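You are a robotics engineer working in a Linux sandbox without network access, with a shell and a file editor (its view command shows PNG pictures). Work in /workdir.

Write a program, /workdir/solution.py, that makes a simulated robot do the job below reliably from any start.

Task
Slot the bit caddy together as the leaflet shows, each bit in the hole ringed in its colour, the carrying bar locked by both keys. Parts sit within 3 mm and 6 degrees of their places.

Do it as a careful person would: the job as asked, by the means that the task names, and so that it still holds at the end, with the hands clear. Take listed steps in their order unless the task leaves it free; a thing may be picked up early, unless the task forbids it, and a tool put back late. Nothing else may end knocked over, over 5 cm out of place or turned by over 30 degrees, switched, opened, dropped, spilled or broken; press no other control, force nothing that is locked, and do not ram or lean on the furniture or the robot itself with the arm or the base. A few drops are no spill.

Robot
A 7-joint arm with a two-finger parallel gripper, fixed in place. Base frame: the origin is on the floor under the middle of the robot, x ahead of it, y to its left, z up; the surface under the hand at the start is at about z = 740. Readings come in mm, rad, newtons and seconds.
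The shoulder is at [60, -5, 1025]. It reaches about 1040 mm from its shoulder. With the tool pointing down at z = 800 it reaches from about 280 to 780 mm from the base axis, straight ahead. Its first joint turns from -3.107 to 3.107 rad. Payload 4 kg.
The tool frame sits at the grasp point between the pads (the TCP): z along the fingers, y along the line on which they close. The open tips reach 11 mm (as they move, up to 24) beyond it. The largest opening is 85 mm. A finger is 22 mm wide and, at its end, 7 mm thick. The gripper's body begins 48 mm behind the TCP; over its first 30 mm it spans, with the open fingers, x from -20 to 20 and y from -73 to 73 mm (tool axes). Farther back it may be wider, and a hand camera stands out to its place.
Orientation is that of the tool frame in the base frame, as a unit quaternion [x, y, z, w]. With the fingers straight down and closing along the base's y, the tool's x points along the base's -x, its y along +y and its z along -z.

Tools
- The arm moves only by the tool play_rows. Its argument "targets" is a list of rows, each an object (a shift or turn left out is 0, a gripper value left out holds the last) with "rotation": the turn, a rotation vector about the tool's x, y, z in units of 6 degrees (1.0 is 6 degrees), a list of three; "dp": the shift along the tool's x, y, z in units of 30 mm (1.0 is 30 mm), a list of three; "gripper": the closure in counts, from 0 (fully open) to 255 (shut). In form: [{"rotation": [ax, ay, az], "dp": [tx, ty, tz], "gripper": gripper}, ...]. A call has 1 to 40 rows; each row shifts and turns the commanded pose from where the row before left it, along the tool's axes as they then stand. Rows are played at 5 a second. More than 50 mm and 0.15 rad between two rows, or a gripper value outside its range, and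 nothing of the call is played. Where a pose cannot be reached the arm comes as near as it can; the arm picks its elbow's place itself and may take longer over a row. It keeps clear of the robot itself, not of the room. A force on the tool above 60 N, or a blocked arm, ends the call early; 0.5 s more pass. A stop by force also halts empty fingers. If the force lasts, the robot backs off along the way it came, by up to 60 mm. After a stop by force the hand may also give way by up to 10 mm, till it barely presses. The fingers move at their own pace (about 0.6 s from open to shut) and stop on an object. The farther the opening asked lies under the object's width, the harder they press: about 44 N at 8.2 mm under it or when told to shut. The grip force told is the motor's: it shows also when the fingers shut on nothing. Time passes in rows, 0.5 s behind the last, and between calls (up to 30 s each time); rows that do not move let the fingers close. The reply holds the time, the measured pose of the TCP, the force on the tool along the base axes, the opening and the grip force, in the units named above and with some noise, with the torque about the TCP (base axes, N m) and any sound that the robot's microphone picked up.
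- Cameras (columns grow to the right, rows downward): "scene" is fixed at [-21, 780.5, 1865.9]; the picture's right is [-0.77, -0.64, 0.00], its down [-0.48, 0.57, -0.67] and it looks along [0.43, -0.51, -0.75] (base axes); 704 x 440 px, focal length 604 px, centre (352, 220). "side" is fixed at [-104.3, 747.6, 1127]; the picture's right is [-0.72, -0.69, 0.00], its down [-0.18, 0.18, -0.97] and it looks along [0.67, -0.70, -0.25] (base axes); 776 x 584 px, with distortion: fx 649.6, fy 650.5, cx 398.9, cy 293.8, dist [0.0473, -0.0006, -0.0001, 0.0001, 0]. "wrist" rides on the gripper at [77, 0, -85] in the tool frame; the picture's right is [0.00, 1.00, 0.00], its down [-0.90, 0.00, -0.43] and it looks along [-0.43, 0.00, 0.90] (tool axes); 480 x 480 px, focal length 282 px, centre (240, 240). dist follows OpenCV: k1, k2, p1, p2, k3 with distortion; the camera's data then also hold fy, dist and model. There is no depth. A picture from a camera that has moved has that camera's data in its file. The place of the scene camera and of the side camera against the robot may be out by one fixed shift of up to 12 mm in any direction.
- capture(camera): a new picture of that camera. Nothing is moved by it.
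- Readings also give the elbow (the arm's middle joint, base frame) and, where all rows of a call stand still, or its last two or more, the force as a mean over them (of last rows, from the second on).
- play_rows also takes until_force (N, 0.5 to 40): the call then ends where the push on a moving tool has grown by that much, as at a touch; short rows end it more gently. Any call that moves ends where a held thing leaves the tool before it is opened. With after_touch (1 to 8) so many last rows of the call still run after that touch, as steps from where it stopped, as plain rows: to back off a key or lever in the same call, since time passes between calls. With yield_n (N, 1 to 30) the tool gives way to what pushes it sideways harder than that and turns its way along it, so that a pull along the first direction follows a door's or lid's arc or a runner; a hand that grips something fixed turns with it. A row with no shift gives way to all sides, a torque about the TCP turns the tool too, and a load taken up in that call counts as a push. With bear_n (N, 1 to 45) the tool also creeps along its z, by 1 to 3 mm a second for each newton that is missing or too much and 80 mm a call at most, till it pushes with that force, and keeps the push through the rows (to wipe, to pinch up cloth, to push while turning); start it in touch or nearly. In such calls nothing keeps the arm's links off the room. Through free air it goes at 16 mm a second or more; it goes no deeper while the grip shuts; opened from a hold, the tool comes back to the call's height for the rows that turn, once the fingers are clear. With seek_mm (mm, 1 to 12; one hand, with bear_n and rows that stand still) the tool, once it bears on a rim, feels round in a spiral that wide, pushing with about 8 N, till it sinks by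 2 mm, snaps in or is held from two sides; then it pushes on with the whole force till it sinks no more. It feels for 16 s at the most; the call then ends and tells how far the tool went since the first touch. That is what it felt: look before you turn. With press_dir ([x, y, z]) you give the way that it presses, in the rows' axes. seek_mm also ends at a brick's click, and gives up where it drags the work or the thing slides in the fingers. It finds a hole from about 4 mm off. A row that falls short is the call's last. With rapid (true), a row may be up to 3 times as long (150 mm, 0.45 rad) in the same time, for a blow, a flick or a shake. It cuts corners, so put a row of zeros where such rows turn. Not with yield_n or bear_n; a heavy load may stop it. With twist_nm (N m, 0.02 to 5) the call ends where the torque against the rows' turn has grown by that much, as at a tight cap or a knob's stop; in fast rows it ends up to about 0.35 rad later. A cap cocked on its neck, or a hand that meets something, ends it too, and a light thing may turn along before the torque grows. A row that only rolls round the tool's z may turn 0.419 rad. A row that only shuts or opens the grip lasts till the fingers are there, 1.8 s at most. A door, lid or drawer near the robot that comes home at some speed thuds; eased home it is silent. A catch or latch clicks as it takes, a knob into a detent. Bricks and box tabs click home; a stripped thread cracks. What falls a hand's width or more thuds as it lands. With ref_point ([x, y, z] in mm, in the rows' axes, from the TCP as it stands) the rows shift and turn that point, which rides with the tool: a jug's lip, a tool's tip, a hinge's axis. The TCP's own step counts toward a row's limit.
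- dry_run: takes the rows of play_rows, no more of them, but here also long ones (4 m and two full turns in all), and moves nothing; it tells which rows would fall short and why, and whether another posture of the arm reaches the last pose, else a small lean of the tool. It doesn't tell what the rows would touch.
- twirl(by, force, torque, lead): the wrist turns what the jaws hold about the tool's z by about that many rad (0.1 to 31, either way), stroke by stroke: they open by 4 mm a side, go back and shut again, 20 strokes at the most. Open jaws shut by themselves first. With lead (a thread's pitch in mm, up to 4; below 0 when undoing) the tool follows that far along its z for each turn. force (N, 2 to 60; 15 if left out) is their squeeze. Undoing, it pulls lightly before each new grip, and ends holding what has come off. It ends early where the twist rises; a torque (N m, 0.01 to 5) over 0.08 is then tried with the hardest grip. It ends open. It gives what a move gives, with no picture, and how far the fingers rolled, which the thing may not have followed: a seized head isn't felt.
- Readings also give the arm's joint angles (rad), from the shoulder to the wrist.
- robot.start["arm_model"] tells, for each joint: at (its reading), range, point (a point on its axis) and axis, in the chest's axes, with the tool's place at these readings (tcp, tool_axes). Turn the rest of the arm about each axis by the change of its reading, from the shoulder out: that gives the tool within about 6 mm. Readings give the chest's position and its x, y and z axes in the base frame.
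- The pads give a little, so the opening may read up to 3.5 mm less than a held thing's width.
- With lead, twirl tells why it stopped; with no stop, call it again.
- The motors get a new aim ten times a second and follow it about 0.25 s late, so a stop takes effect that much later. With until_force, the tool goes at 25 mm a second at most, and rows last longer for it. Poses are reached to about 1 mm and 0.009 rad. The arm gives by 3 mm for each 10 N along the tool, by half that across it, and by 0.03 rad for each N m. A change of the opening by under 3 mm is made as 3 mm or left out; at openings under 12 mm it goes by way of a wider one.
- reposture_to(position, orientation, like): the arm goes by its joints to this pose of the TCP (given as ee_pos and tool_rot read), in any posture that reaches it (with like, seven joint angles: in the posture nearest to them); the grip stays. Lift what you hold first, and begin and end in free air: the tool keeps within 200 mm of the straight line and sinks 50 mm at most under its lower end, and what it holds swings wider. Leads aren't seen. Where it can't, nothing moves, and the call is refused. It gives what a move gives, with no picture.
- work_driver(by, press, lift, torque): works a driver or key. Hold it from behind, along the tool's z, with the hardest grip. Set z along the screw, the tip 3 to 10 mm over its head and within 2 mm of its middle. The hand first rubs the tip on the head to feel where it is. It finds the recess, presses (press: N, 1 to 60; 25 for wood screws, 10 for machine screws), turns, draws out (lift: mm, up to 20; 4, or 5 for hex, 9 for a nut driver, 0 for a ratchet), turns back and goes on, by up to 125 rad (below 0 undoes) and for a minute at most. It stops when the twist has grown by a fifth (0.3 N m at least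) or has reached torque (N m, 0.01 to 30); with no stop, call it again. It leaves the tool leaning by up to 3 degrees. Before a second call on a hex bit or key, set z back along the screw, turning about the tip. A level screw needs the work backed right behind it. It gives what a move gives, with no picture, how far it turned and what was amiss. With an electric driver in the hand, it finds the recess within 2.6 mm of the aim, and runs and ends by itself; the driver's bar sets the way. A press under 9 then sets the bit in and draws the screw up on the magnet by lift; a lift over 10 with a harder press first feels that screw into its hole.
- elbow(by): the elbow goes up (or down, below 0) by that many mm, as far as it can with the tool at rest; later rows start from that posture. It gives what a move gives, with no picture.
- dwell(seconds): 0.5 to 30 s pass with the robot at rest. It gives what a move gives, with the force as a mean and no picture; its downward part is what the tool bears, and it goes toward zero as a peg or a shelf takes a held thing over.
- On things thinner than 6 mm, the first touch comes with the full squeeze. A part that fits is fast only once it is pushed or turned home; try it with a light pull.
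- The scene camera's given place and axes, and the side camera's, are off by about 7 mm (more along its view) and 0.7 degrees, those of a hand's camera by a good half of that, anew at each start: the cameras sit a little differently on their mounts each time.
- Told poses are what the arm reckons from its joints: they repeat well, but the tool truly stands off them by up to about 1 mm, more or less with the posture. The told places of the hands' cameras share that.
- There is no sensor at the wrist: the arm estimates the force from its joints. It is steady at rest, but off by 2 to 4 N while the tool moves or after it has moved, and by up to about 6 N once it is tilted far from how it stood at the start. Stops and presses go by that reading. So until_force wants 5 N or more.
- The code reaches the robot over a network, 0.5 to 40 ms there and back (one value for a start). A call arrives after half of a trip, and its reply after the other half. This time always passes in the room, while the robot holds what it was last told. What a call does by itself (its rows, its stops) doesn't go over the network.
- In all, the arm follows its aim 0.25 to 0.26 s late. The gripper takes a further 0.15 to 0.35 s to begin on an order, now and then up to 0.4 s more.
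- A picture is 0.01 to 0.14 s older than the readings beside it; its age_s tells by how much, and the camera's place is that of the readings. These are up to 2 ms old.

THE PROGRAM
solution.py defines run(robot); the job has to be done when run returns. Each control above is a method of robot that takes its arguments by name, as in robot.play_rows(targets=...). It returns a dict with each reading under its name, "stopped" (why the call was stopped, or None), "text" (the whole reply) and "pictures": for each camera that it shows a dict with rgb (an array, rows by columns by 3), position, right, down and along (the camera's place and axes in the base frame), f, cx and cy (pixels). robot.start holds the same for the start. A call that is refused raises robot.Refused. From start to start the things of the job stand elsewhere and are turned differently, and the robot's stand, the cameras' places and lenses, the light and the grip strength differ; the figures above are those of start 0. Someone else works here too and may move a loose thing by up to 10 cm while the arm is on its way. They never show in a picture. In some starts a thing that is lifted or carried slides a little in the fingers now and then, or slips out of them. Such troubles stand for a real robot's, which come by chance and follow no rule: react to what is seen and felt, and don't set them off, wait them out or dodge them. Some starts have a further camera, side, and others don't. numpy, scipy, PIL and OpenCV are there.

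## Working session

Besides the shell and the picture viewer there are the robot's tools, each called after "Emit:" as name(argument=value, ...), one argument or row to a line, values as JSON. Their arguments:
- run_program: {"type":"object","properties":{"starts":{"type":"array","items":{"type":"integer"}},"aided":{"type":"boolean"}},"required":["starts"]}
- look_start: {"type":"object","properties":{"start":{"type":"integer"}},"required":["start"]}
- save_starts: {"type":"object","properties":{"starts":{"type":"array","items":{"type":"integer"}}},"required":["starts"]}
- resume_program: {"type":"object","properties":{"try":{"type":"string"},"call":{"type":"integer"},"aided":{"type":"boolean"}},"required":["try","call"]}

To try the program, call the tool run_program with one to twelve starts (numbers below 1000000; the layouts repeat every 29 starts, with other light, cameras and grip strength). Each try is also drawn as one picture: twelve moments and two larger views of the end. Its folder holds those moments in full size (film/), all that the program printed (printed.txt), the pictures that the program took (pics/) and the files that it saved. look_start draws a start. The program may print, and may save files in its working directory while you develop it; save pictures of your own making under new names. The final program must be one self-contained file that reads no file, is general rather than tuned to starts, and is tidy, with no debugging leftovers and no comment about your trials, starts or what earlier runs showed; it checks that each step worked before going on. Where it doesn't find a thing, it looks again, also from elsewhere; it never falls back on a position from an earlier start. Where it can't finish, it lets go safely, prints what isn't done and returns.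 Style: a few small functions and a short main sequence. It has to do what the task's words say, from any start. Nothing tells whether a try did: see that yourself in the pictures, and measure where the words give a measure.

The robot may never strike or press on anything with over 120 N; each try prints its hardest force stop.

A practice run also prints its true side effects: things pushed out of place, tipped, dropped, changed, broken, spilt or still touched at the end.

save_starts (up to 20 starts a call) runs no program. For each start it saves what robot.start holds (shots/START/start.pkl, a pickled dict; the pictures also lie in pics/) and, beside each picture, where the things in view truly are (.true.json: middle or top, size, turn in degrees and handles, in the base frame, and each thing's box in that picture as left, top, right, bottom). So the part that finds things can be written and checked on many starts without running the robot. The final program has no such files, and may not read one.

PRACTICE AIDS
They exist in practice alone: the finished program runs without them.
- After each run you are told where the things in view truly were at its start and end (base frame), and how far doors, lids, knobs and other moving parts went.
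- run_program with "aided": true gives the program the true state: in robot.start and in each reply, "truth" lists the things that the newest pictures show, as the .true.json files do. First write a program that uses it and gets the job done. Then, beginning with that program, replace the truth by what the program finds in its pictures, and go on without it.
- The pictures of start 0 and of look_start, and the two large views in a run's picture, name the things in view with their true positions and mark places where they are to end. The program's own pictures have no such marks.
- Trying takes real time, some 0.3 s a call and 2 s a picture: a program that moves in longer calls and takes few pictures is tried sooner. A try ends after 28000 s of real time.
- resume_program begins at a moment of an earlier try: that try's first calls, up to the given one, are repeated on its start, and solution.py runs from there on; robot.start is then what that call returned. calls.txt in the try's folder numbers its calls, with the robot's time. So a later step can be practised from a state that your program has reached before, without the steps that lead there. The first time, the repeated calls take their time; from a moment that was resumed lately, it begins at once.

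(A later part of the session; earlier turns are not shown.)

```bash
cd /workdir; wc -l src/*.py; ls; ls dev
```

```text
  163 src/00_geometry.py
  120 src/10_kit.py
   81 src/15_parts.py
  343 src/20_view.py
  136 src/30_arm.py
  100 src/35_plan.py
  505 src/40_job.py
 1448 total
__pycache__
build.sh
dev
pics
runs
shots
solution.py
src
src_014
src_015
src_016
src_017
start0
tab.py
_v.py
ba0.py
base.py
bittruth.pk
colstat.py
colstat2.py
core.py
crop2.py
crops.py
dbg2.py
dbg_bit.py
dbg_plan.py
diag.py
ends.py
findkit.py
foot.py
he0.npy
held.py
hooks.py
lg.sh
lift.py
mock.py
motion.py
off.py
ortho.py
pk.sh
pk2.py
sec.sh
sg.py
shapefit.py
sheet.py
sim.py
slides.py
slides2.py
sm.sh
sub.py
surv.py
t1.py
t2.py
t3.py
t4.py
test_bits.py
test_bits2.py
test_held.py
test_loose.py
test_plan.py
test_plan2.py
test_plan3.py
test_plan4.py
test_stock.py
tr.sh
truth.py
vis0.py
x1.py
```

```bash
cd /workdir; cat src/00_geometry.py src/10_kit.py src/15_parts.py
```

```text
"""Slots the bit caddy together as the leaflet shows.

Poses are 4x4 matrices in the base plate's frame (mm): origin in the middle of its top,
u (x) across it towards the leaflet, v (y) along it towards the green and white rings, z up.
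"""
from collections import Counter, namedtuple
from functools import cached_property, lru_cache
from heapq import heappop, heappush
from itertools import count, product

import cv2
import numpy as np
from numpy.linalg import inv, norm
from scipy.ndimage import map_coordinates
from scipy.spatial import ConvexHull
from scipy.spatial.transform import Rotation


class Trouble(Exception):
    """A step did not work."""


# ---------------------------------------------------------------- geometry

UP = np.array([0., 0., 1.])


def pose(shift=(0, 0, 0), turn=(0, 0, 0)):
    """A pose from a shift and a rotation vector in degrees."""
    T = np.eye(4)
    T[:3, :3] = cv2.Rodrigues(np.radians(np.array(turn, float)))[0]
    T[:3, 3] = shift
    return T


def poses(shifts, turns):
    T = np.tile(np.eye(4), (len(turns), 1, 1))
    T[:, :3, :3], T[:, :3, 3] = Rotation.from_rotvec(turns, degrees=True).as_matrix(), shifts
    return T


def at(u=0, v=0, z=0, yaw=0):
    return pose((u, v, z), (0, 0, yaw))


def moved(T, shift):
    return pose(shift) @ T


def backed(hand, distance):
    return hand @ pose(-distance * UP)


def apply(T, points):
    """Points carried by a pose, or by each of a stack of poses."""
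    return points @ np.swapaxes(T[..., :3, :3], -1, -2) + (T[:3, 3] if T.ndim == 2 else T[:, None, :3, 3])


def turn_of(T):
    return Rotation.from_matrix(T[:3, :3]).as_rotvec(degrees=True)


def unit(a):
    return a / np.maximum(norm(a, axis=-1, keepdims=True), 1e-9)


def swing(a, b):
    """The shortest turn that takes direction a to direction b."""
    return unit(np.cross(a, b)) * np.degrees(np.arccos(np.clip(b @ a, -1, 1)))[..., None]


def upright(T):
    return T @ pose(turn=swing(UP, T[2, :3]))


def hand_at(place, heading=0, lean=0):
    """The hand with its camera towards the heading, leaning so that the camera is uppermost."""
    return at(*place, heading) @ pose(turn=(0, -lean, 0)) @ np.diag([1., -1., -1., 1.])


def box(x, y, z):
    return np.array(list(product(x, y, z)), float)


def ring(radius, z=0, centre=(0, 0), n=12):
    a = np.arange(n) * 2 * np.pi / n
    return np.c_[centre[0] + radius * np.cos(a), centre[1] + radius * np.sin(a), z + 0 * a]


def rectangle(half_x, half_y, z=0, centre=(0, 0)):
    return box((-half_x, half_x), (-half_y, half_y), (z,))[[0, 1, 3, 2]] + (*centre, 0)


def rod(radius, z0, z1):
    return np.vstack([ring(radius, z0), ring(radius, z1)])


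def loop(corners):
    """The sides of a polygon, as pairs of points."""
    return list(zip(corners, np.roll(corners, -1, axis=0)))


def along(lines, step):
    """Points spread over some lines, and the line's direction at each."""
    points, ways = [np.zeros((0, 3))], [np.zeros((0, 3))]
    for a, b in lines:
        n = max(1, round(norm(b - a) / step))
        points.append(a + np.outer((np.arange(n) + .5) / n, b - a))
        ways.append(np.tile(unit(b - a), (n, 1)))
    return np.vstack(points), np.vstack(ways)


class Shape:
    """Convex solids, which hide and collide, and the edges that show in a picture."""

    def __init__(self, solids, lines=(), step=4):
        self.corners = np.vstack(solids)
        self.middle = self.corners.mean(0)
        self.planes, struts = [], []
        for solid in solids:
            hull = ConvexHull(solid)
            self.planes.append(np.unique(hull.equations.round(4), axis=0))
            struts += {tuple(sorted(map(tuple, side))) for face in solid[hull.simplices] for side in loop(face)}
        points = np.vstack([self.corners, along(np.array(struts), 7)[0]])
        self.skin = points[np.unique((points / 5).round(), axis=0, return_index=True)[1]]
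        self.lines = along(lines, step)

    def edges(self, eye):
        return self.lines

    def distance(self, points):
        return np.min([(points @ p[:, :3].T + p[:, 3]).max(-1) for p in self.planes], axis=0)

    def hides(self, points, eye, margin):
        hidden = np.zeros(len(points), bool)
        lens = 1 - 30 / norm(eye - points, axis=1)
        for p in self.planes:
            outside = points @ p[:, :3].T + p[:, 3] - margin
            rate = (eye - points) @ p[:, :3].T + 1e-9
            enter = np.where(rate < 0, -outside / rate, 0).max(1)
            leave = np.where(rate > 0, -outside / rate, 1).min(1)
            hidden |= np.maximum(enter, 0) < np.minimum(leave, lens)
        return hidden


class Thing:
    def __init__(self, name, shape, place=None):
        self.name, self.shape, self.pose = name, shape, place

    @property
    def middle(self):
        return apply(self.pose, self.shape.middle)

    @property
    def stands(self):
        return self.pose[2, 2] > .995

    def distance(self, points):
        return self.shape.distance(apply(inv(self.pose), points))

    def hides(self, points, eye, margin):
        back = inv(self.pose)
        return self.shape.hides(apply(back, points), apply(back, eye), margin)


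# ---------------------------------------------------------------- the kit and the hand

MAT, TABLE, MAT_SIZE = -24, -36, np.array([158, 460])
WINDOW = 91     # the height of the bar's underside in the gables
SHANK = 4       # the radius of a bit's shank
CONE, HEAD, CROWN, BIT_LENGTH = 66, 73, 80, 87      # heights over its foot; the crown is the head's middle
# In the leaflet's order: head radius, ring on the plate, paint.
BITS = {
    'black': (17.5, (28, -84), (.26, .27, .30)),
    'purple': (15, (28, -28), (.54, .38, .81)),
    'blue': (13, (28, 28), (.28, .45, .85)),
    'green': (11, (28, 84), (.23, .53, .35)),
    'red': (10, (-28, -84), (.72, .31, .33)),
    'orange': (9, (-28, -28), (.97, .55, .33)),
    'yellow': (7.5, (-28, 28), (.92, .80, .33)),
    'white': (6, (-28, 84), (.88, .93, 1.02)),
}
RING_RADIUS = 16.8
# Like the paints, against the colour of the plate.
BACKDROPS = {'mat': (.415, .51, .51), 'shaded mat': (.22, .27, .27), 'bench': (.79, .68, .54),
             'block': (.88, .72, .48), 'dark wood': (.62, .46, .39), 'plate': (1, 1, 1)}


def notch(x, z, bottom):
    """A notch's outline at x, in an edge at height z that is walked with the board on the left."""
    side = 1 if bottom > z else -1
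    lip = z + 1.5 * side
    return [(x - 6.25 * side, z), (x - 4.75 * side, lip), (x - 4.75 * side, bottom),
            (x + 4.75 * side, bottom), (x + 4.75 * side, lip), (x + 6.25 * side, z)]


def board(half, solids, holes=(), step=3):
    """A 9 mm board from the right half of its outline (x, z), walked from the bottom up."""
    half = [p for p in half if p[0] > 0]
    outline = half + [(-x, z) for x, z in reversed(half)]
    lines = []
    for corners in (outline, *holes):
        front, back = (np.array([(x, y, z) for x, z in corners], float) for y in (-4.5, 4.5))
        lines += loop(front) + loop(back) + [(a, b) for a, b in zip(front, back)]
    return Shape([np.array([(s * x, y, z) for x, z in solid for s in (-1, 1) for y in (-4.5, 4.5)])
                  for solid in solids], lines, step)


TENON = [(30, 0), (30, 20)]
NECK = [(39, 60), (25, 134), (14, 148)]
GABLE = board(TENON + [(75, 20), (75, 60)] + notch(56, 60, 40) + NECK, [TENON, [(75, 20), (75, 60)], NECK],
              [[(-10.4, 110.5), (10.4, 110.5), (10.4, 129.5), (-10.4, 129.5)]])
TENONED_RAIL = board(TENON + [(106.5, 20), (106.5, 60)] + notch(56, 60, 40) + notch(0, 60, 40),
                     [TENON, [(106.5, 20), (106.5, 60)]])
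SIDE_RAIL = board(notch(112, 0, 20) + [(135, 0), (135, 40)] + notch(56, 40, 20) + notch(0, 40, 20),
                  [[(135, 0), (135, 40)]])
DIVIDER = board(notch(0, 0, 20) + notch(56, 0, 20) + [(75, 0), (75, 40)], [[(75, 0), (75, 40)]])
KEY_STEM, KEY_HEAD = [(4, 0), (4, 28.5)], [(13, 28.5), (13, 40.5), (10, 43.5)]
KEY = board(KEY_STEM + KEY_HEAD, [KEY_STEM, KEY_HEAD], step=2)
BAR = Shape([box((-145, 145), (-10, 10), (0, 18))],
            [side for z in (0, 18) for side in loop(rectangle(145, 10, z))[1::2] + 3 * loop(rectangle(145, 8, z))[::2]]
            + 3 * [side for x in (-122, 122) for side in loop(rectangle(5, 4.35, 18, (x, 0)))])
PLATE = Shape([box((-75, 75), (-135, 135), (MAT, 0))],
              [side for name, bit in BITS.items() if name != 'white'
               for side in loop(ring(RING_RADIUS, 0, bit[1], 32))]
              + loop(rectangle(75, 135)) + loop(rectangle(4.75, 30.25))
              + [side for v in (-112, 112) for side in loop(rectangle(30.25, 4.75, 0, (0, v)))], 6)
BLOCK_HOLES = box((-35, 35), (-93, -31, 31, 93), (0,))
BLOCK = Shape([box((-55, 55), (-120, 120), (0, 24))],
              loop(rectangle(55, 120, 24)) + [side for hole in BLOCK_HOLES for side in loop(ring(4.6, 24, hole, 16))], 6)
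BENCH = Shape([box((-185, 330), (-800, 500), (-80, TABLE)),
               box((-160, 158), (-460, 460), (-80, MAT)),
               box((330, 400), (-800, 500), (-80, 800)),
               np.array([(u, v, z) for u, z in ((165, TABLE), (270, 255), (330, 255), (330, TABLE))
                         for v in (-212, 212)], float),
               box((-91, 91), (-148, 148), (MAT, -12))])
KEY_HOLDER = Shape([box((-17, 17), (-54, 54), (0, 16))])


class BitShape(Shape):
    """A boring bit along z, its foot at the origin: shank, cone and head."""

    def __init__(self, radius):
        self.radius, self.neck = radius, .45 * radius + 2.5
        self.pieces = [(SHANK, 0, SHANK, CONE), (SHANK + .5, CONE, self.neck, HEAD),
                       (radius, HEAD, radius, BIT_LENGTH)]
        self.head = np.vstack([ring(.7 * radius, z, n=6) for z in (HEAD + 3, BIT_LENGTH - 3)])
        self.foot = np.vstack([ring(2, z, n=4) for z in (1.5, 5)])
        super().__init__([np.vstack([ring(r0, z0), ring(r1, z1)]) for r0, z0, r1, z1 in self.pieces])

    def edges(self, eye):
        lines = loop(ring(SHANK, 0, n=16)) + loop(ring(self.radius, HEAD, n=32))
        lines += loop(ring(self.radius, BIT_LENGTH, n=32))
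        for r0, z0, r1, z1 in self.pieces:
            spread = np.arccos(min(r0 / (norm(eye[:2]) + 1e-9), 1))
            for a in np.arctan2(eye[1], eye[0]) + np.array([-spread, spread]):
                lines.append([np.array([r * np.cos(a), r * np.sin(a), z]) for r, z in ((r0, z0), (r1, z1))])
        return along(lines, 2.5)


@lru_cache(None)
def hand_shape(opening):
    """The gripper with its linkage at this opening, its cameras and the wrist, in the tool's frame."""
    def link(half_x, *joints, pad=6):
        return np.array([(x, y + dy, z + dz) for x in (-half_x, half_x) for y, z in joints
                         for dy, dz, _ in ring(pad, n=6)])
    face = opening / 2
    angle = np.arccos((face - 5.7) / 57.5)
    inner = np.array([face + 7.5, -77.5 + 57.5 * np.sin(angle)])
    outer, tip = inner + (18, -6.5), inner[1] + 44.5
    knuckle = (30.6, -83.5) + 31.7 * np.array([np.cos(angle - .99), np.sin(angle - .99)])
    finger = [np.vstack([box((-11, 11), (face, face + 7), (tip,)),
                         box((-11, 11), (face, face + 12), (tip - 8, tip - 38))]),
              link(13.5, inner, outer), link(13.5, outer, knuckle + (6, -10)),
              link(13.5, knuckle, (30.6, -83.5)), link(19.5, inner, (13.2, -77.5))]
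    palm = np.vstack([box((-18, 18), (-20, 20), (-64,)), box((-28, 28), (-43, 43), (-88, -104))])
    return Shape(finger + [f * (1, -1, 1) for f in finger]
                 + [palm, rod(40, -260, -102), rod(50, -350, -260), box((64, 102), (-14, 14), (-118, -86)),
                    box((-62, -35), (-16, 16), (-122, -84)), box((30, 70), (-47, 47), (-168, -142))])


def reach_of_tips(opening):
    return hand_shape(opening).corners[:, 2].max()


# ---------------------------------------------------------------- the parts, their grips and their seats

# The hand's pose in the part's frame, its opening before it shuts, the width held, how awkward it is,
# and the shifts (mm) and turns (degrees) of the part to expect: towards the camera, across the pads, upwards.
Grip = namedtuple('Grip', 'hand opening width cost play')
FIRM, SLIM = (.5, .4, 1.2, .1, .3, .2), (.6, .5, 1.2, 1, 1.5, .3)
SIDEWAYS, BALANCED = (1.2, .8, 1.2, 1.5, 7, 1.5), (.6, .5, 1.2, .3, 3, .3)
# A part's pose, the way it goes in, how far before that pose it meets an opening, how awkward it is,
# how far before the opening it is aimed, and the swerve with which it passes the gables on its way there.
Seat = namedtuple('Seat', 'pose way depth cost lead swerve', defaults=(-UP, 20, 0, 20, at()))


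class Part(Thing):
    """A part with its grips and seats, the turns about z that leave it alike, and how far off it may be seen."""

    def __init__(self, name, shape, grips, seats, spins=(0, 180), doubt=(1, 1, .4, .1, .1, .9)):
        super().__init__(name, shape)
        self.grips, self.seats, self.spins, self.doubt = grips, seats, spins, np.array(doubt)
        self.lost, self.home, self.laid = True, False, 0
        self.failures = Counter()


def grip_at(place, width, heading, lean, cost, play=FIRM):
    """A grip from above with the lowest corner of the fingertips at this place."""
    hand = backed(hand_at(place, heading, lean), reach_of_tips(round(width)))
    return Grip(moved(hand, 11 * abs(hand[2, 0]) * UP), width + 12, width, cost, play)


def board_part(name, shape, height, goal, swerve=at()):
    grips = [grip_at((x, 0, height + higher), 9, 0, lean, abs(x) / 20 + abs(lean - 5) / 12 + higher / 4)
             for x in ((0,) if shape is GABLE else (0, -14, -21, -28, 14, 21, 28))
             for lean in range(-30, 41, 10) for higher in (0, 6)]
    return Part(name, shape, grips, [Seat(goal, swerve=swerve)])


def bit_part(name):
    radius, place = BITS[name][:2]
    grips = [Grip(backed(hand_at((0, 0, 80), 0, lean), reach_of_tips(round(2 * radius)) - beyond),
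                  2 * radius + 12, 2 * radius, abs(lean) / 10 + (18 - beyond) / 5, SLIM)
             for lean in range(-30, 41, 10) for beyond in (18, 8)]
    return Part(name, BitShape(radius), grips, [Seat(at(*place, -20))], range(0, 360, 15), (1, 1, 1, 1, 1, 0))


def side_grips(bit):
    """Grips on a bit that does not stand: across its head or shank, or on the rim of its head's two faces."""
    radius, grips = bit.shape.radius, []
    for height, width, cost in ((80, 2 * radius, 0), (86, 2 * radius, 4), (52, 8, 2), (38, 8, 2.5), (20, 8, 4)):
        for lean, side, beyond in product(range(45, 136, 15), (1, -1), (10, 6, 3.5, 1, -1.5)):
            sin, cos = np.sin(np.radians(lean)), np.cos(np.radians(lean))
            if beyond * sin + 11 * abs(cos) > 3.3:
                hand = hand_at((0, 0, height - 8 * cos * (beyond < 3)), 0, side * lean)
                grips.append(Grip(backed(hand, reach_of_tips(round(width)) - beyond), width + 8, width,
                                  cost + abs(lean - 60) / 30 + (10 - beyond) ** 2 / 20, SIDEWAYS))
    for heading, offset in product((90, -90), (0, 5, -5)):
        hand = hand_at((0, offset, bit.shape.neck + .6 + reach_of_tips(14)), heading)
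        grips.append(Grip(pose(80 * UP, (0, 90, 0)) @ hand, 22, 14, 7, SIDEWAYS))
    return grips + [grip._replace(opening=grip.width + 4, cost=grip.cost + 8) for grip in grips]


def bar_grips(x):
    """Grips across the bar with the fingers leaning towards its +x end, which the camera then sees between them."""
    return [grip_at((x, 0, -6), 20, 180, lean, abs(lean + 27) / 4, BALANCED) for lean in (-15, -25, -30)]


def key_seat(side):
    return Seat(at(0, 122 * side, WINDOW - 11), -UP, 28.5, 0, 10, at(0, 4 * side))


def kit_parts():
    """The loose parts in the leaflet's order."""
    parts = [board_part('gable', GABLE, 100, at(0, v, -20)) for v in (-112, 112)]
    parts += [board_part('tenoned rail', TENONED_RAIL, 28, at(0, 0, -20, 90), at(yaw=25))]
    parts += [board_part('side rail', SIDE_RAIL, 17, at(u, 0, 0, 90)) for u in (-56, 56)]
    parts += [board_part('divider', DIVIDER, 17, at(0, v, 0)) for v in (-56, 0, 56)]
    parts += [bit_part(name) for name in BITS]
    seats = [Seat(at(0, -112 * side, WINDOW, 90), np.array([0., side, 0]), 149.5, 2 - 2 * side) for side in (1, -1)]
    parts += [Part('bar', BAR, bar_grips(-20), seats, doubt=(1, 1, .5, .1, 2, .5))]
    grips = [grip_at((0, 8, 23), 26, 90, lean, abs(lean) / 5, SLIM) for lean in (0, -15, -30)]
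    return parts + [Part('key', KEY, grips, [key_seat(side)]) for side in (1, -1)]
```

```bash
cd /workdir; cat src/20_view.py
```

```text
# ---------------------------------------------------------------- pictures

VEIL = 10.      # added to all colours, to calm the grain in the dark
EDGE = .03      # the change of tone in one pixel that makes half an edge
MIX = np.array([[1.5, 0, .3], [-1.5, -1, .3], [0, 1, .3]])


def tones_of(rgb):
    """Red against green, blue against green, and brightness, as logarithms."""
    return np.log(rgb) @ MIX


class View:
    """A picture of the wrist camera, with the pose and opening of the hand and the tones of the white plate."""

    def __init__(self, picture, hand, opening, white):
        self.rgb, self.white, self.maps = picture['rgb'], white, {}
        self.focal, self.middle = picture['f'], np.array([picture['cx'], picture['cy']]) - .5
        left, _, right = np.linalg.svd(np.array([picture[k] for k in ('right', 'down', 'along')]).T)
        self.told = pose(picture['position'])
        self.told[:3, :3] = left @ right
        self.camera = self.told
        self.hand = Thing('hand', hand_shape(round(opening)), hand)

    @property
    def eye(self):
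        return self.camera[:3, 3]

    def pixels(self, points):
        q = (points - self.eye) @ self.camera[:3, :3]
        return q[..., :2] / np.maximum(q[..., 2:], 1) * self.focal + self.middle

    def colours(self, pixels):
        return np.stack([map_coordinates(self.rgb[..., c], [pixels[..., 1], pixels[..., 0]], float, 1, 'nearest')
                         for c in range(3)], -1) + VEIL

    def tones(self):
        return cv2.GaussianBlur(tones_of(self.rgb + VEIL).astype('f4'), (0, 0), .8)

    def paint(self, *names):
        """For each pixel, from 0 to 255, how surely it shows one of these paints or backdrops."""
        if names not in self.maps:
            tones, odds = self.tones() - self.white.astype('f4'), {}
            for name, paint in ({name: bit[2] for name, bit in BITS.items()} | BACKDROPS).items():
                tone = tones_of(np.array(paint)).astype('f4')
                width = np.array([.1 + .22 * norm(tone[:2])] * 2 + [.4], 'f4')
                odds[name] = np.exp(-.5 * (tones - tone) ** 2 @ width ** -2)
            share = sum(odds[name] for name in names) / (sum(odds.values()) + .02)
            self.maps[names] = (255 * share * self.clear).astype('u1')
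        return self.maps[names]

    def shows(self, points, others=(), owner=None):
        seen = (abs(self.pixels(points) - self.middle) < self.middle - 8).all(-1)
        for other in (self.hand, *others):
            if other is not owner:
                seen &= ~other.hides(points, self.eye, 1 if other is self.hand else -.3)
        return seen

    def visible(self, thing, others=()):
        """The visible edge points of a thing and the edges' directions, in its own frame."""
        eye = apply(inv(thing.pose), self.eye)
        points, ways = thing.shape.edges(eye)
        seen = ~thing.shape.hides(points, eye, -.3) & self.shows(apply(thing.pose, points), others, thing)
        return points[seen], ways[seen]

    def outline(self, thing, others=()):
        """The visible edge points of a thing, in its own frame, and their normals in the picture."""
        points, ways = self.visible(thing, others)
        step = self.pixels(apply(thing.pose, points + .1 * ways)) - self.pixels(apply(thing.pose, points))
        return points, unit(step[:, ::-1] * (1, -1))

    @cached_property
    def clear(self):
        """Where the hand is not in the picture."""
        cells = np.moveaxis(np.mgrid[2:480:4, 2:480:4][::-1], 0, -1).reshape(-1, 2)
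        far = apply(self.camera, 300 * np.c_[(cells - self.middle) / self.focal, np.ones(len(cells))])
        return np.kron(self.shows(far).reshape(120, 120), np.ones((4, 4), 'u1'))

    def sample(self, image, pixels, *layer):
        x, y = np.moveaxis(pixels.round().astype(int).clip(0, 479), -1, 0)
        return image[(*layer, y, x)]

    @cached_property
    def ridges(self):
        """For eight directions, thin lines from 0 to 255 where the colour changes that way."""
        tones = self.tones()
        dx, dy = (cv2.Sobel(tones, -1, *d, scale=1 / 8) for d in ((1, 0), (0, 1)))
        layers = []
        for a in np.arange(8) * np.pi / 8:
            across = norm(dx * np.cos(a) + dy * np.sin(a), axis=-1)
            strength = (across - 1.2 * norm(dy * np.cos(a) - dx * np.sin(a), axis=-1)).clip(0)
            step = np.rint([np.sin(a), np.cos(a)]).astype(int)
            peak = (across >= np.roll(across, step, (0, 1))) & (across >= np.roll(across, -step, (0, 1)))
            layers.append((255 * peak * strength ** 2 / (strength ** 2 + EDGE ** 2)).astype('u1'))
        return layers

    def edginess(self, points, ways, blur):
        """How much edge the picture has, within blur pixels, at these points and in these directions."""
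        if blur not in self.maps:
            self.maps[blur] = np.array([cv2.GaussianBlur(cv2.dilate(layer, np.ones((int(2 * blur) | 1,) * 2)),
                                                         (0, 0), .7 * blur) for layer in self.ridges]) * self.clear
        pixels = self.pixels(points)
        step = self.pixels(points + ways) - pixels
        layers = np.rint(np.arctan2(-step[..., 0], step[..., 1]) * 8 / np.pi).astype(int) % 8
        return self.sample(self.maps[blur], pixels, layers) / 255

    def match(self, pixels, normals, reach):
        """The best edge within reach along each normal, and whether there is one."""
        offsets = np.arange(-reach - .75, reach + .76, .25)
        profile = self.colours(pixels[:, None] + offsets[:, None] * normals[:, None])
        profile = profile / profile.mean(1, keepdims=True) @ MIX
        slope, offsets = norm(profile[:, 4:] - profile[:, :-4], axis=-1), offsets[2:-2]
        peak = np.pad((slope[:, 1:-1] >= slope[:, 2:]) & (slope[:, 1:-1] >= slope[:, :-2]), ((0, 0), (1, 1)))
        merit = peak * slope ** 2 / (slope ** 2 + 4 * EDGE ** 2) * np.exp(-.5 * (offsets / reach) ** 2)
        best = merit.argmax(1)
        top = slope[np.arange(len(best)), best]
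        weight = (slope - .7 * top[:, None]).clip(0, .3 * top[:, None]) * (abs(offsets - offsets[best, None]) < 1.1)
        offset = weight @ offsets / (weight.sum(1) + 1e-9)
        return pixels + offset[:, None] * normals, (merit.max(1, initial=0) > 0) & (top > .8 * EDGE)


def adjust(views, thing, others, put, spread, reaches, guess=0):
    """Fits a thing's edges to the pictures; put(x) sets the poses from the unknowns x, which
    have this spread around zero. Returns the share of the edge points that lie on an edge."""
    spread = np.array(spread, float)
    x = np.zeros(len(spread)) + guess
    for reach in reaches:
        put(x * spread)
        marks = []
        for view in views:
            points, normals = view.outline(thing, others)
            marks.append((view, points, normals, *view.match(view.pixels(apply(thing.pose, points)), normals, reach)))
        strong = np.concatenate([mark[-1] for mark in marks])

        def misses(x):
            put(x * spread)
            return np.concatenate([((view.pixels(apply(thing.pose, points)) - found) * normals).sum(1)
                                   for view, points, normals, found, _ in marks])

        miss = misses(x)
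        slopes = np.array([(misses(x + 1e-3 * e) - miss) / 1e-3 for e in np.eye(len(x))]).T
        step = np.zeros(len(x))
        for scale in np.geomspace(reach, .2 * reach, 6):
            weight = strong / (1 + ((miss + slopes @ step) / scale) ** 2) / (.5 * reach) ** 2
            step = np.linalg.solve((slopes.T * weight) @ slopes + np.eye(len(x)), -(slopes.T * weight) @ miss - x)
        x = x + step
    return np.sum(strong & (abs(misses(x)) < .8)) / max(len(strong), 20)


def tint(views, thing, others, places):
    """For each of some poses near a bit's own, how well its head has its paint and its foot is no dark hole."""
    if thing.name not in BITS:
        return np.ones(len(places))
    paint, dark = [np.full((len(places), 1), .4)], [np.zeros((len(places), 1))]
    for view in views:
        head, foot = (view.pixels(apply(places, points[view.shows(apply(thing.pose, points), others, thing)]))
                      for points in (thing.shape.head, thing.shape.foot))
        paint.append(view.sample(view.paint(thing.name), head) / 255)
        dark.append((view.white[2] - 1 - tones_of(view.sample(view.rgb, foot) + VEIL)[..., 2]).clip(0, .3))
    return (.4 + 1.5 * np.hstack(paint).mean(1).clip(0, .4)) * (1 - np.hstack(dark).mean(1))


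def likeness(views, thing, others, places, blur):
    """For each of some poses near a thing's own, the share of its edges that the pictures show."""
    total, count = np.zeros(len(places)), 0
    for view in views:
        points, ways = view.visible(thing, others)
        thin = slice(None, None, 1 + len(points) // 150)
        a, b = apply(places, points[thin]), apply(places, (points + ways)[thin])
        total += view.edginess(a, b - a, blur).sum(1)
        count += a.shape[1]
    return total / max(count, 20)


def fit(views, thing, others, spread, frame=None, painted=False):
    """Refines a thing's pose; spread holds the shifts (mm) and turns (degrees) to expect in the frame, which is
    its own middle if left out. Returns the share of its edges that the pictures show, weighed by paint if asked."""
    frame = thing.pose @ pose(thing.shape.middle) if frame is None else frame
    back, spread, random = inv(frame) @ thing.pose, np.array(spread, float), np.random.default_rng(0)
    crowd = random.normal(size=(500, 6))
    for blur in (2.5, 2.5, 1.2, 1.2, 1.2):
        places = frame @ poses(*np.hsplit(crowd * spread, 2)) @ back
        merit = likeness(views, thing, others, places, blur) * (tint(views, thing, others, places) if painted else 1)
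        merit -= .003 * (crowd ** 2 @ (spread > 0))
        elite = crowd[np.argsort(-merit)[:15]]
        crowd = np.vstack([elite, elite[random.integers(15, size=400)]
                           + .6 * (elite.std(0) + .03) * random.normal(size=(400, 6))])

    def put(x):
        thing.pose = frame @ pose(x[:3], x[3:]) @ back
    support = adjust(views, thing, others, put, spread, (2, 1.5, 1.5), elite[0])
    return support * (tint(views, thing, others, thing.pose[None])[0] if painted else 1)


def pooled(views, images, points):
    """The mean of one image for each view at some points, if two or more views show them."""
    total = number = 0
    for view, image in zip(views, images):
        pixels = view.pixels(points)
        total, number = total + view.sample(image * view.clear, pixels), number + view.sample(view.clear, pixels)
    return total / (number + 1.) * (number > 1)


def peaks(points, score, spacing, n):
    """The indices of the n best points that lie apart."""
    score, best = score.copy(), []
    while len(best) < n and score.max(initial=0) > 0:
        best.append(score.argmax())
        score[norm(points - points[best[-1]], axis=1) < spacing] = 0
    return best


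def best_fit(thing, guesses, refine, enough=np.inf):
    """Refines a thing's pose from each guess (weight, pose) and keeps the best; returns its weighted support."""
    found = [(0, thing.pose)]
    for weight, thing.pose in guesses:
        found.append((weight * refine(), thing.pose))
        if found[-1][0] > enough:
            break
    support, thing.pose = max(found, key=lambda f: f[0])
    return support


def wood_guesses(views, thing, others, foot):
    """Likely poses (score, pose) of a wooden thing with its foot at some height, by the edges and colour of its top."""
    brim = min(thing.shape.corners[:, 2].max(), 60)
    grid = np.moveaxis(np.mgrid[-170:171:2, -480:481:2], 0, -1)
    plane = np.dstack([grid, np.full(grid.shape[:2], foot + brim)])
    woods = ['dark wood'] if thing.shape in (BAR, KEY) else ['plate', 'bench', 'block', 'dark wood', 'white']
    colour = cv2.dilate(pooled(views, [view.paint(*woods) for view in views], plane) / 255, np.ones((5, 5)))
    for other in others:
        if other.shape not in (BENCH, KEY_HOLDER):
            colour *= other.distance(plane * (1, 1, 0) + np.clip(other.middle[2], foot + 8, foot + brim) * UP) > 4
    weight = colour.clip(0, .4) / (sum(view.sample(view.clear, view.pixels(plane)) for view in views) + 1.5)
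    maps = [(weight * sum(view.edginess(plane, at(yaw=k * 22.5)[:3, 0], 1.2) for view in views)).astype('f4')
            for k in range(8)]
    points, ways = (a[thing.shape.lines[0][:, 2] == brim] for a in thing.shape.lines)
    scores = []
    for yaw in range(0, 180, 2):
        cells = np.rint(apply(at(yaw=yaw), points)[:, :2] / 2).astype(int)
        layers = np.rint((np.degrees(np.arctan2(ways[:, 1], ways[:, 0])) + yaw) / 22.5).astype(int) % 8
        scores.append(sum(np.roll(maps[k], -cell, (0, 1)) for k, cell in zip(layers, cells)).ravel())
    places, score, yaws = grid.reshape(-1, 2), np.max(scores, 0), 2 * np.argmax(scores, 0)
    return [(score[i], at(*places[i], foot, yaws[i])) for i in peaks(places, score, 7, 50)]


def spot_wood(views, thing, others, feet):
    """Looks all over the mat for a wooden thing that stands with its foot at one of some heights,
    or is where it was."""
    def promise(guess):
        weight, thing.pose = guess
        return weight * likeness(views, thing, others, thing.pose[None], 1.2)[0]

    known = [] if thing.pose is None else [(1, thing.pose)]
    guesses = sorted((guess for foot in feet for guess in wood_guesses(views, thing, others, foot)),
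                     key=lambda guess: -guess[0])[:50 + 5 * len(feet)]
    guesses = sorted((((score / guesses[0][0]) ** .3, place) for score, place in guesses), key=promise)
    spread = (1.5, 1.5, 2 if len(feet) > 1 else .4, 0, 0, .7)
    return best_fit(thing, guesses[-4:] + known, lambda: fit(views, thing, others, spread))


def streak(views, head, ways):
    """For each direction from a bit's foot to its head, how well a shank there shows both its edges."""
    spine = head - np.arange(18, 77, 4)[:, None] * ways[:, None]
    total = number = 0
    for view in views:
        side = SHANK * unit(np.cross(ways[:, None], view.eye - spine))
        left, right = (view.edginess(edge, ways[:, None], 1.2) for edge in (spine - side, spine + side))
        total, number = total + np.sqrt(left * right).sum(1), number + view.sample(view.clear, view.pixels(spine)).sum(1)
    return total / (number + 5.)


def shank_ways(views, head, others):
    """Directions from a bit's foot to its head that show a shank, at rest or on end, best first."""
    n = np.arange(8000) + .5
    up, around = 1 - 2 * n / len(n), n * np.pi * (3 - 5 ** .5)
    ways = np.c_[np.sqrt(1 - up ** 2) * np.cos(around), np.sqrt(1 - up ** 2) * np.sin(around), up]
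    spine = head - np.arange(16, 77, 4)[:, None] * ways[:, None]
    gap = np.min([other.distance(spine) for other in others], axis=0).min(1) - SHANK
    ways = ways[(gap > -4.5) & ((gap < 5) | (up < -.995))]
    return list(ways[peaks(ways, streak(views, head, ways), .25, 3)])


def spot_bit(views, bit, others, points, holes=()):
    """Looks for a bit that has its head at one of the points, stands in one of the holes or is where it was."""
    blobs = []
    for view in views:
        size = bit.shape.radius * view.focal / norm(view.eye - points[::37], axis=1).min()
        share = view.paint(bit.name).astype('f4') / 255
        blobs.append(cv2.GaussianBlur(share, (0, 0), .4 * size) - cv2.GaussianBlur(share, (0, 0), 2 * size))

    def refine():
        """Weighs a fit by its edges, its paint, its shank, its share in plain sight and the room it has."""
        support = fit(views, bit, others, (2, 2, 2, 2.5, 2.5, 0), painted=True)
        head, axis = apply(bit.pose, CROWN * UP), bit.pose[:3, 2]
        edges = support * likeness(views, bit, others, bit.pose[None], 1.2)[0]
        paint = tint(views, bit, others, bit.pose[None])[0] ** .5
        if any(norm(bit.pose[:3, 3] - hole) < 5 for hole in holes) and axis[2] > .97:
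            return 1.3 * paint * edges ** .5
        shown, whole = (sum(len(view.visible(bit, hiding)[0]) for view in views) for hiding in (others, ()))
        gap = min(other.distance(head - np.outer(range(0, 75, 4), axis)).min() for other in others)
        return (paint * (edges * streak(views, head, axis[None])[0]) ** (1 / 3)
                * (.4 + .6 * shown / (whole + 1)) * np.clip(1 + gap / 8, 0, 1))

    guesses = [pose(hole) for hole in holes if pooled(views, blobs, hole + CROWN * UP) > .02]
    guesses += [] if bit.pose is None else [bit.pose]
    paint = np.concatenate([pooled(views, blobs, some) for some in np.array_split(points, 30)])
    points, paint = points[paint > .04], paint[paint > .04]
    paint *= np.min([other.distance(points) for other in others], axis=0) > .6 * bit.shape.radius
    for i in peaks(points, paint, 40, 3):
        guesses += [pose(points[i], swing(UP, way)) @ pose(-CROWN * UP)
                    for way in [UP] * bool(points[i, 2] > 30) + shank_ways(views, points[i], others)]
    return best_fit(bit, [(1, guess) for guess in guesses], refine, .85)


def spot_plate(picture, height):
    """The likeness of the best match to the plate's rings in any camera's picture, and its base pose."""
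    cell = 4.
    x, y = np.meshgrid(np.arange(-200, 1000, cell), np.arange(-900, 900, cell))
    axes = np.array([picture[k] for k in ('right', 'down', 'along')]).T
    q = (np.dstack([x, y, 0 * x + height]) - picture['position']) @ axes
    pixels = (q[..., :2] / np.maximum(q[..., 2:], 1) * picture['f'] + (picture['cx'], picture['cy'])).astype('f4')
    top = cv2.remap(picture['rgb'], pixels[..., 0], pixels[..., 1], cv2.INTER_LINEAR).astype('f4')
    top = np.log(cv2.GaussianBlur(top, (0, 0), .8) + 8)
    a, b = np.meshgrid(*[np.arange(-30, 31) * cell] * 2)
    best = (-1, None)
    for yaw in range(0, 360, 5):
        patch = apply(at(yaw=-yaw), np.dstack([a, b, 0 * a]))[..., :2]
        inside = (abs(patch) < (62, 104)).all(-1).astype('f4')
        pattern = np.zeros(a.shape + (3,), 'f4')
        for _, centre, paint in BITS.values():
            pattern[norm(patch - centre, axis=-1) < RING_RADIUS] = np.log(paint)
        pattern = (pattern - pattern[inside > 0].mean(0)) * inside[..., None]
        overlap = sum(cv2.filter2D(top[..., c], -1, pattern[..., c]) for c in range(3)) / norm(pattern)
        scatter = (cv2.filter2D((top ** 2).sum(-1), -1, inside)
                   - (cv2.filter2D(top, -1, inside) ** 2).sum(-1) / inside.sum())
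        score = overlap / np.sqrt(scatter.clip(0) + 20)
        i = np.unravel_index(score.argmax(), score.shape)
        if score[i] > best[0]:
            best = (score[i], at(x[i], y[i], height, yaw))
    return best
```

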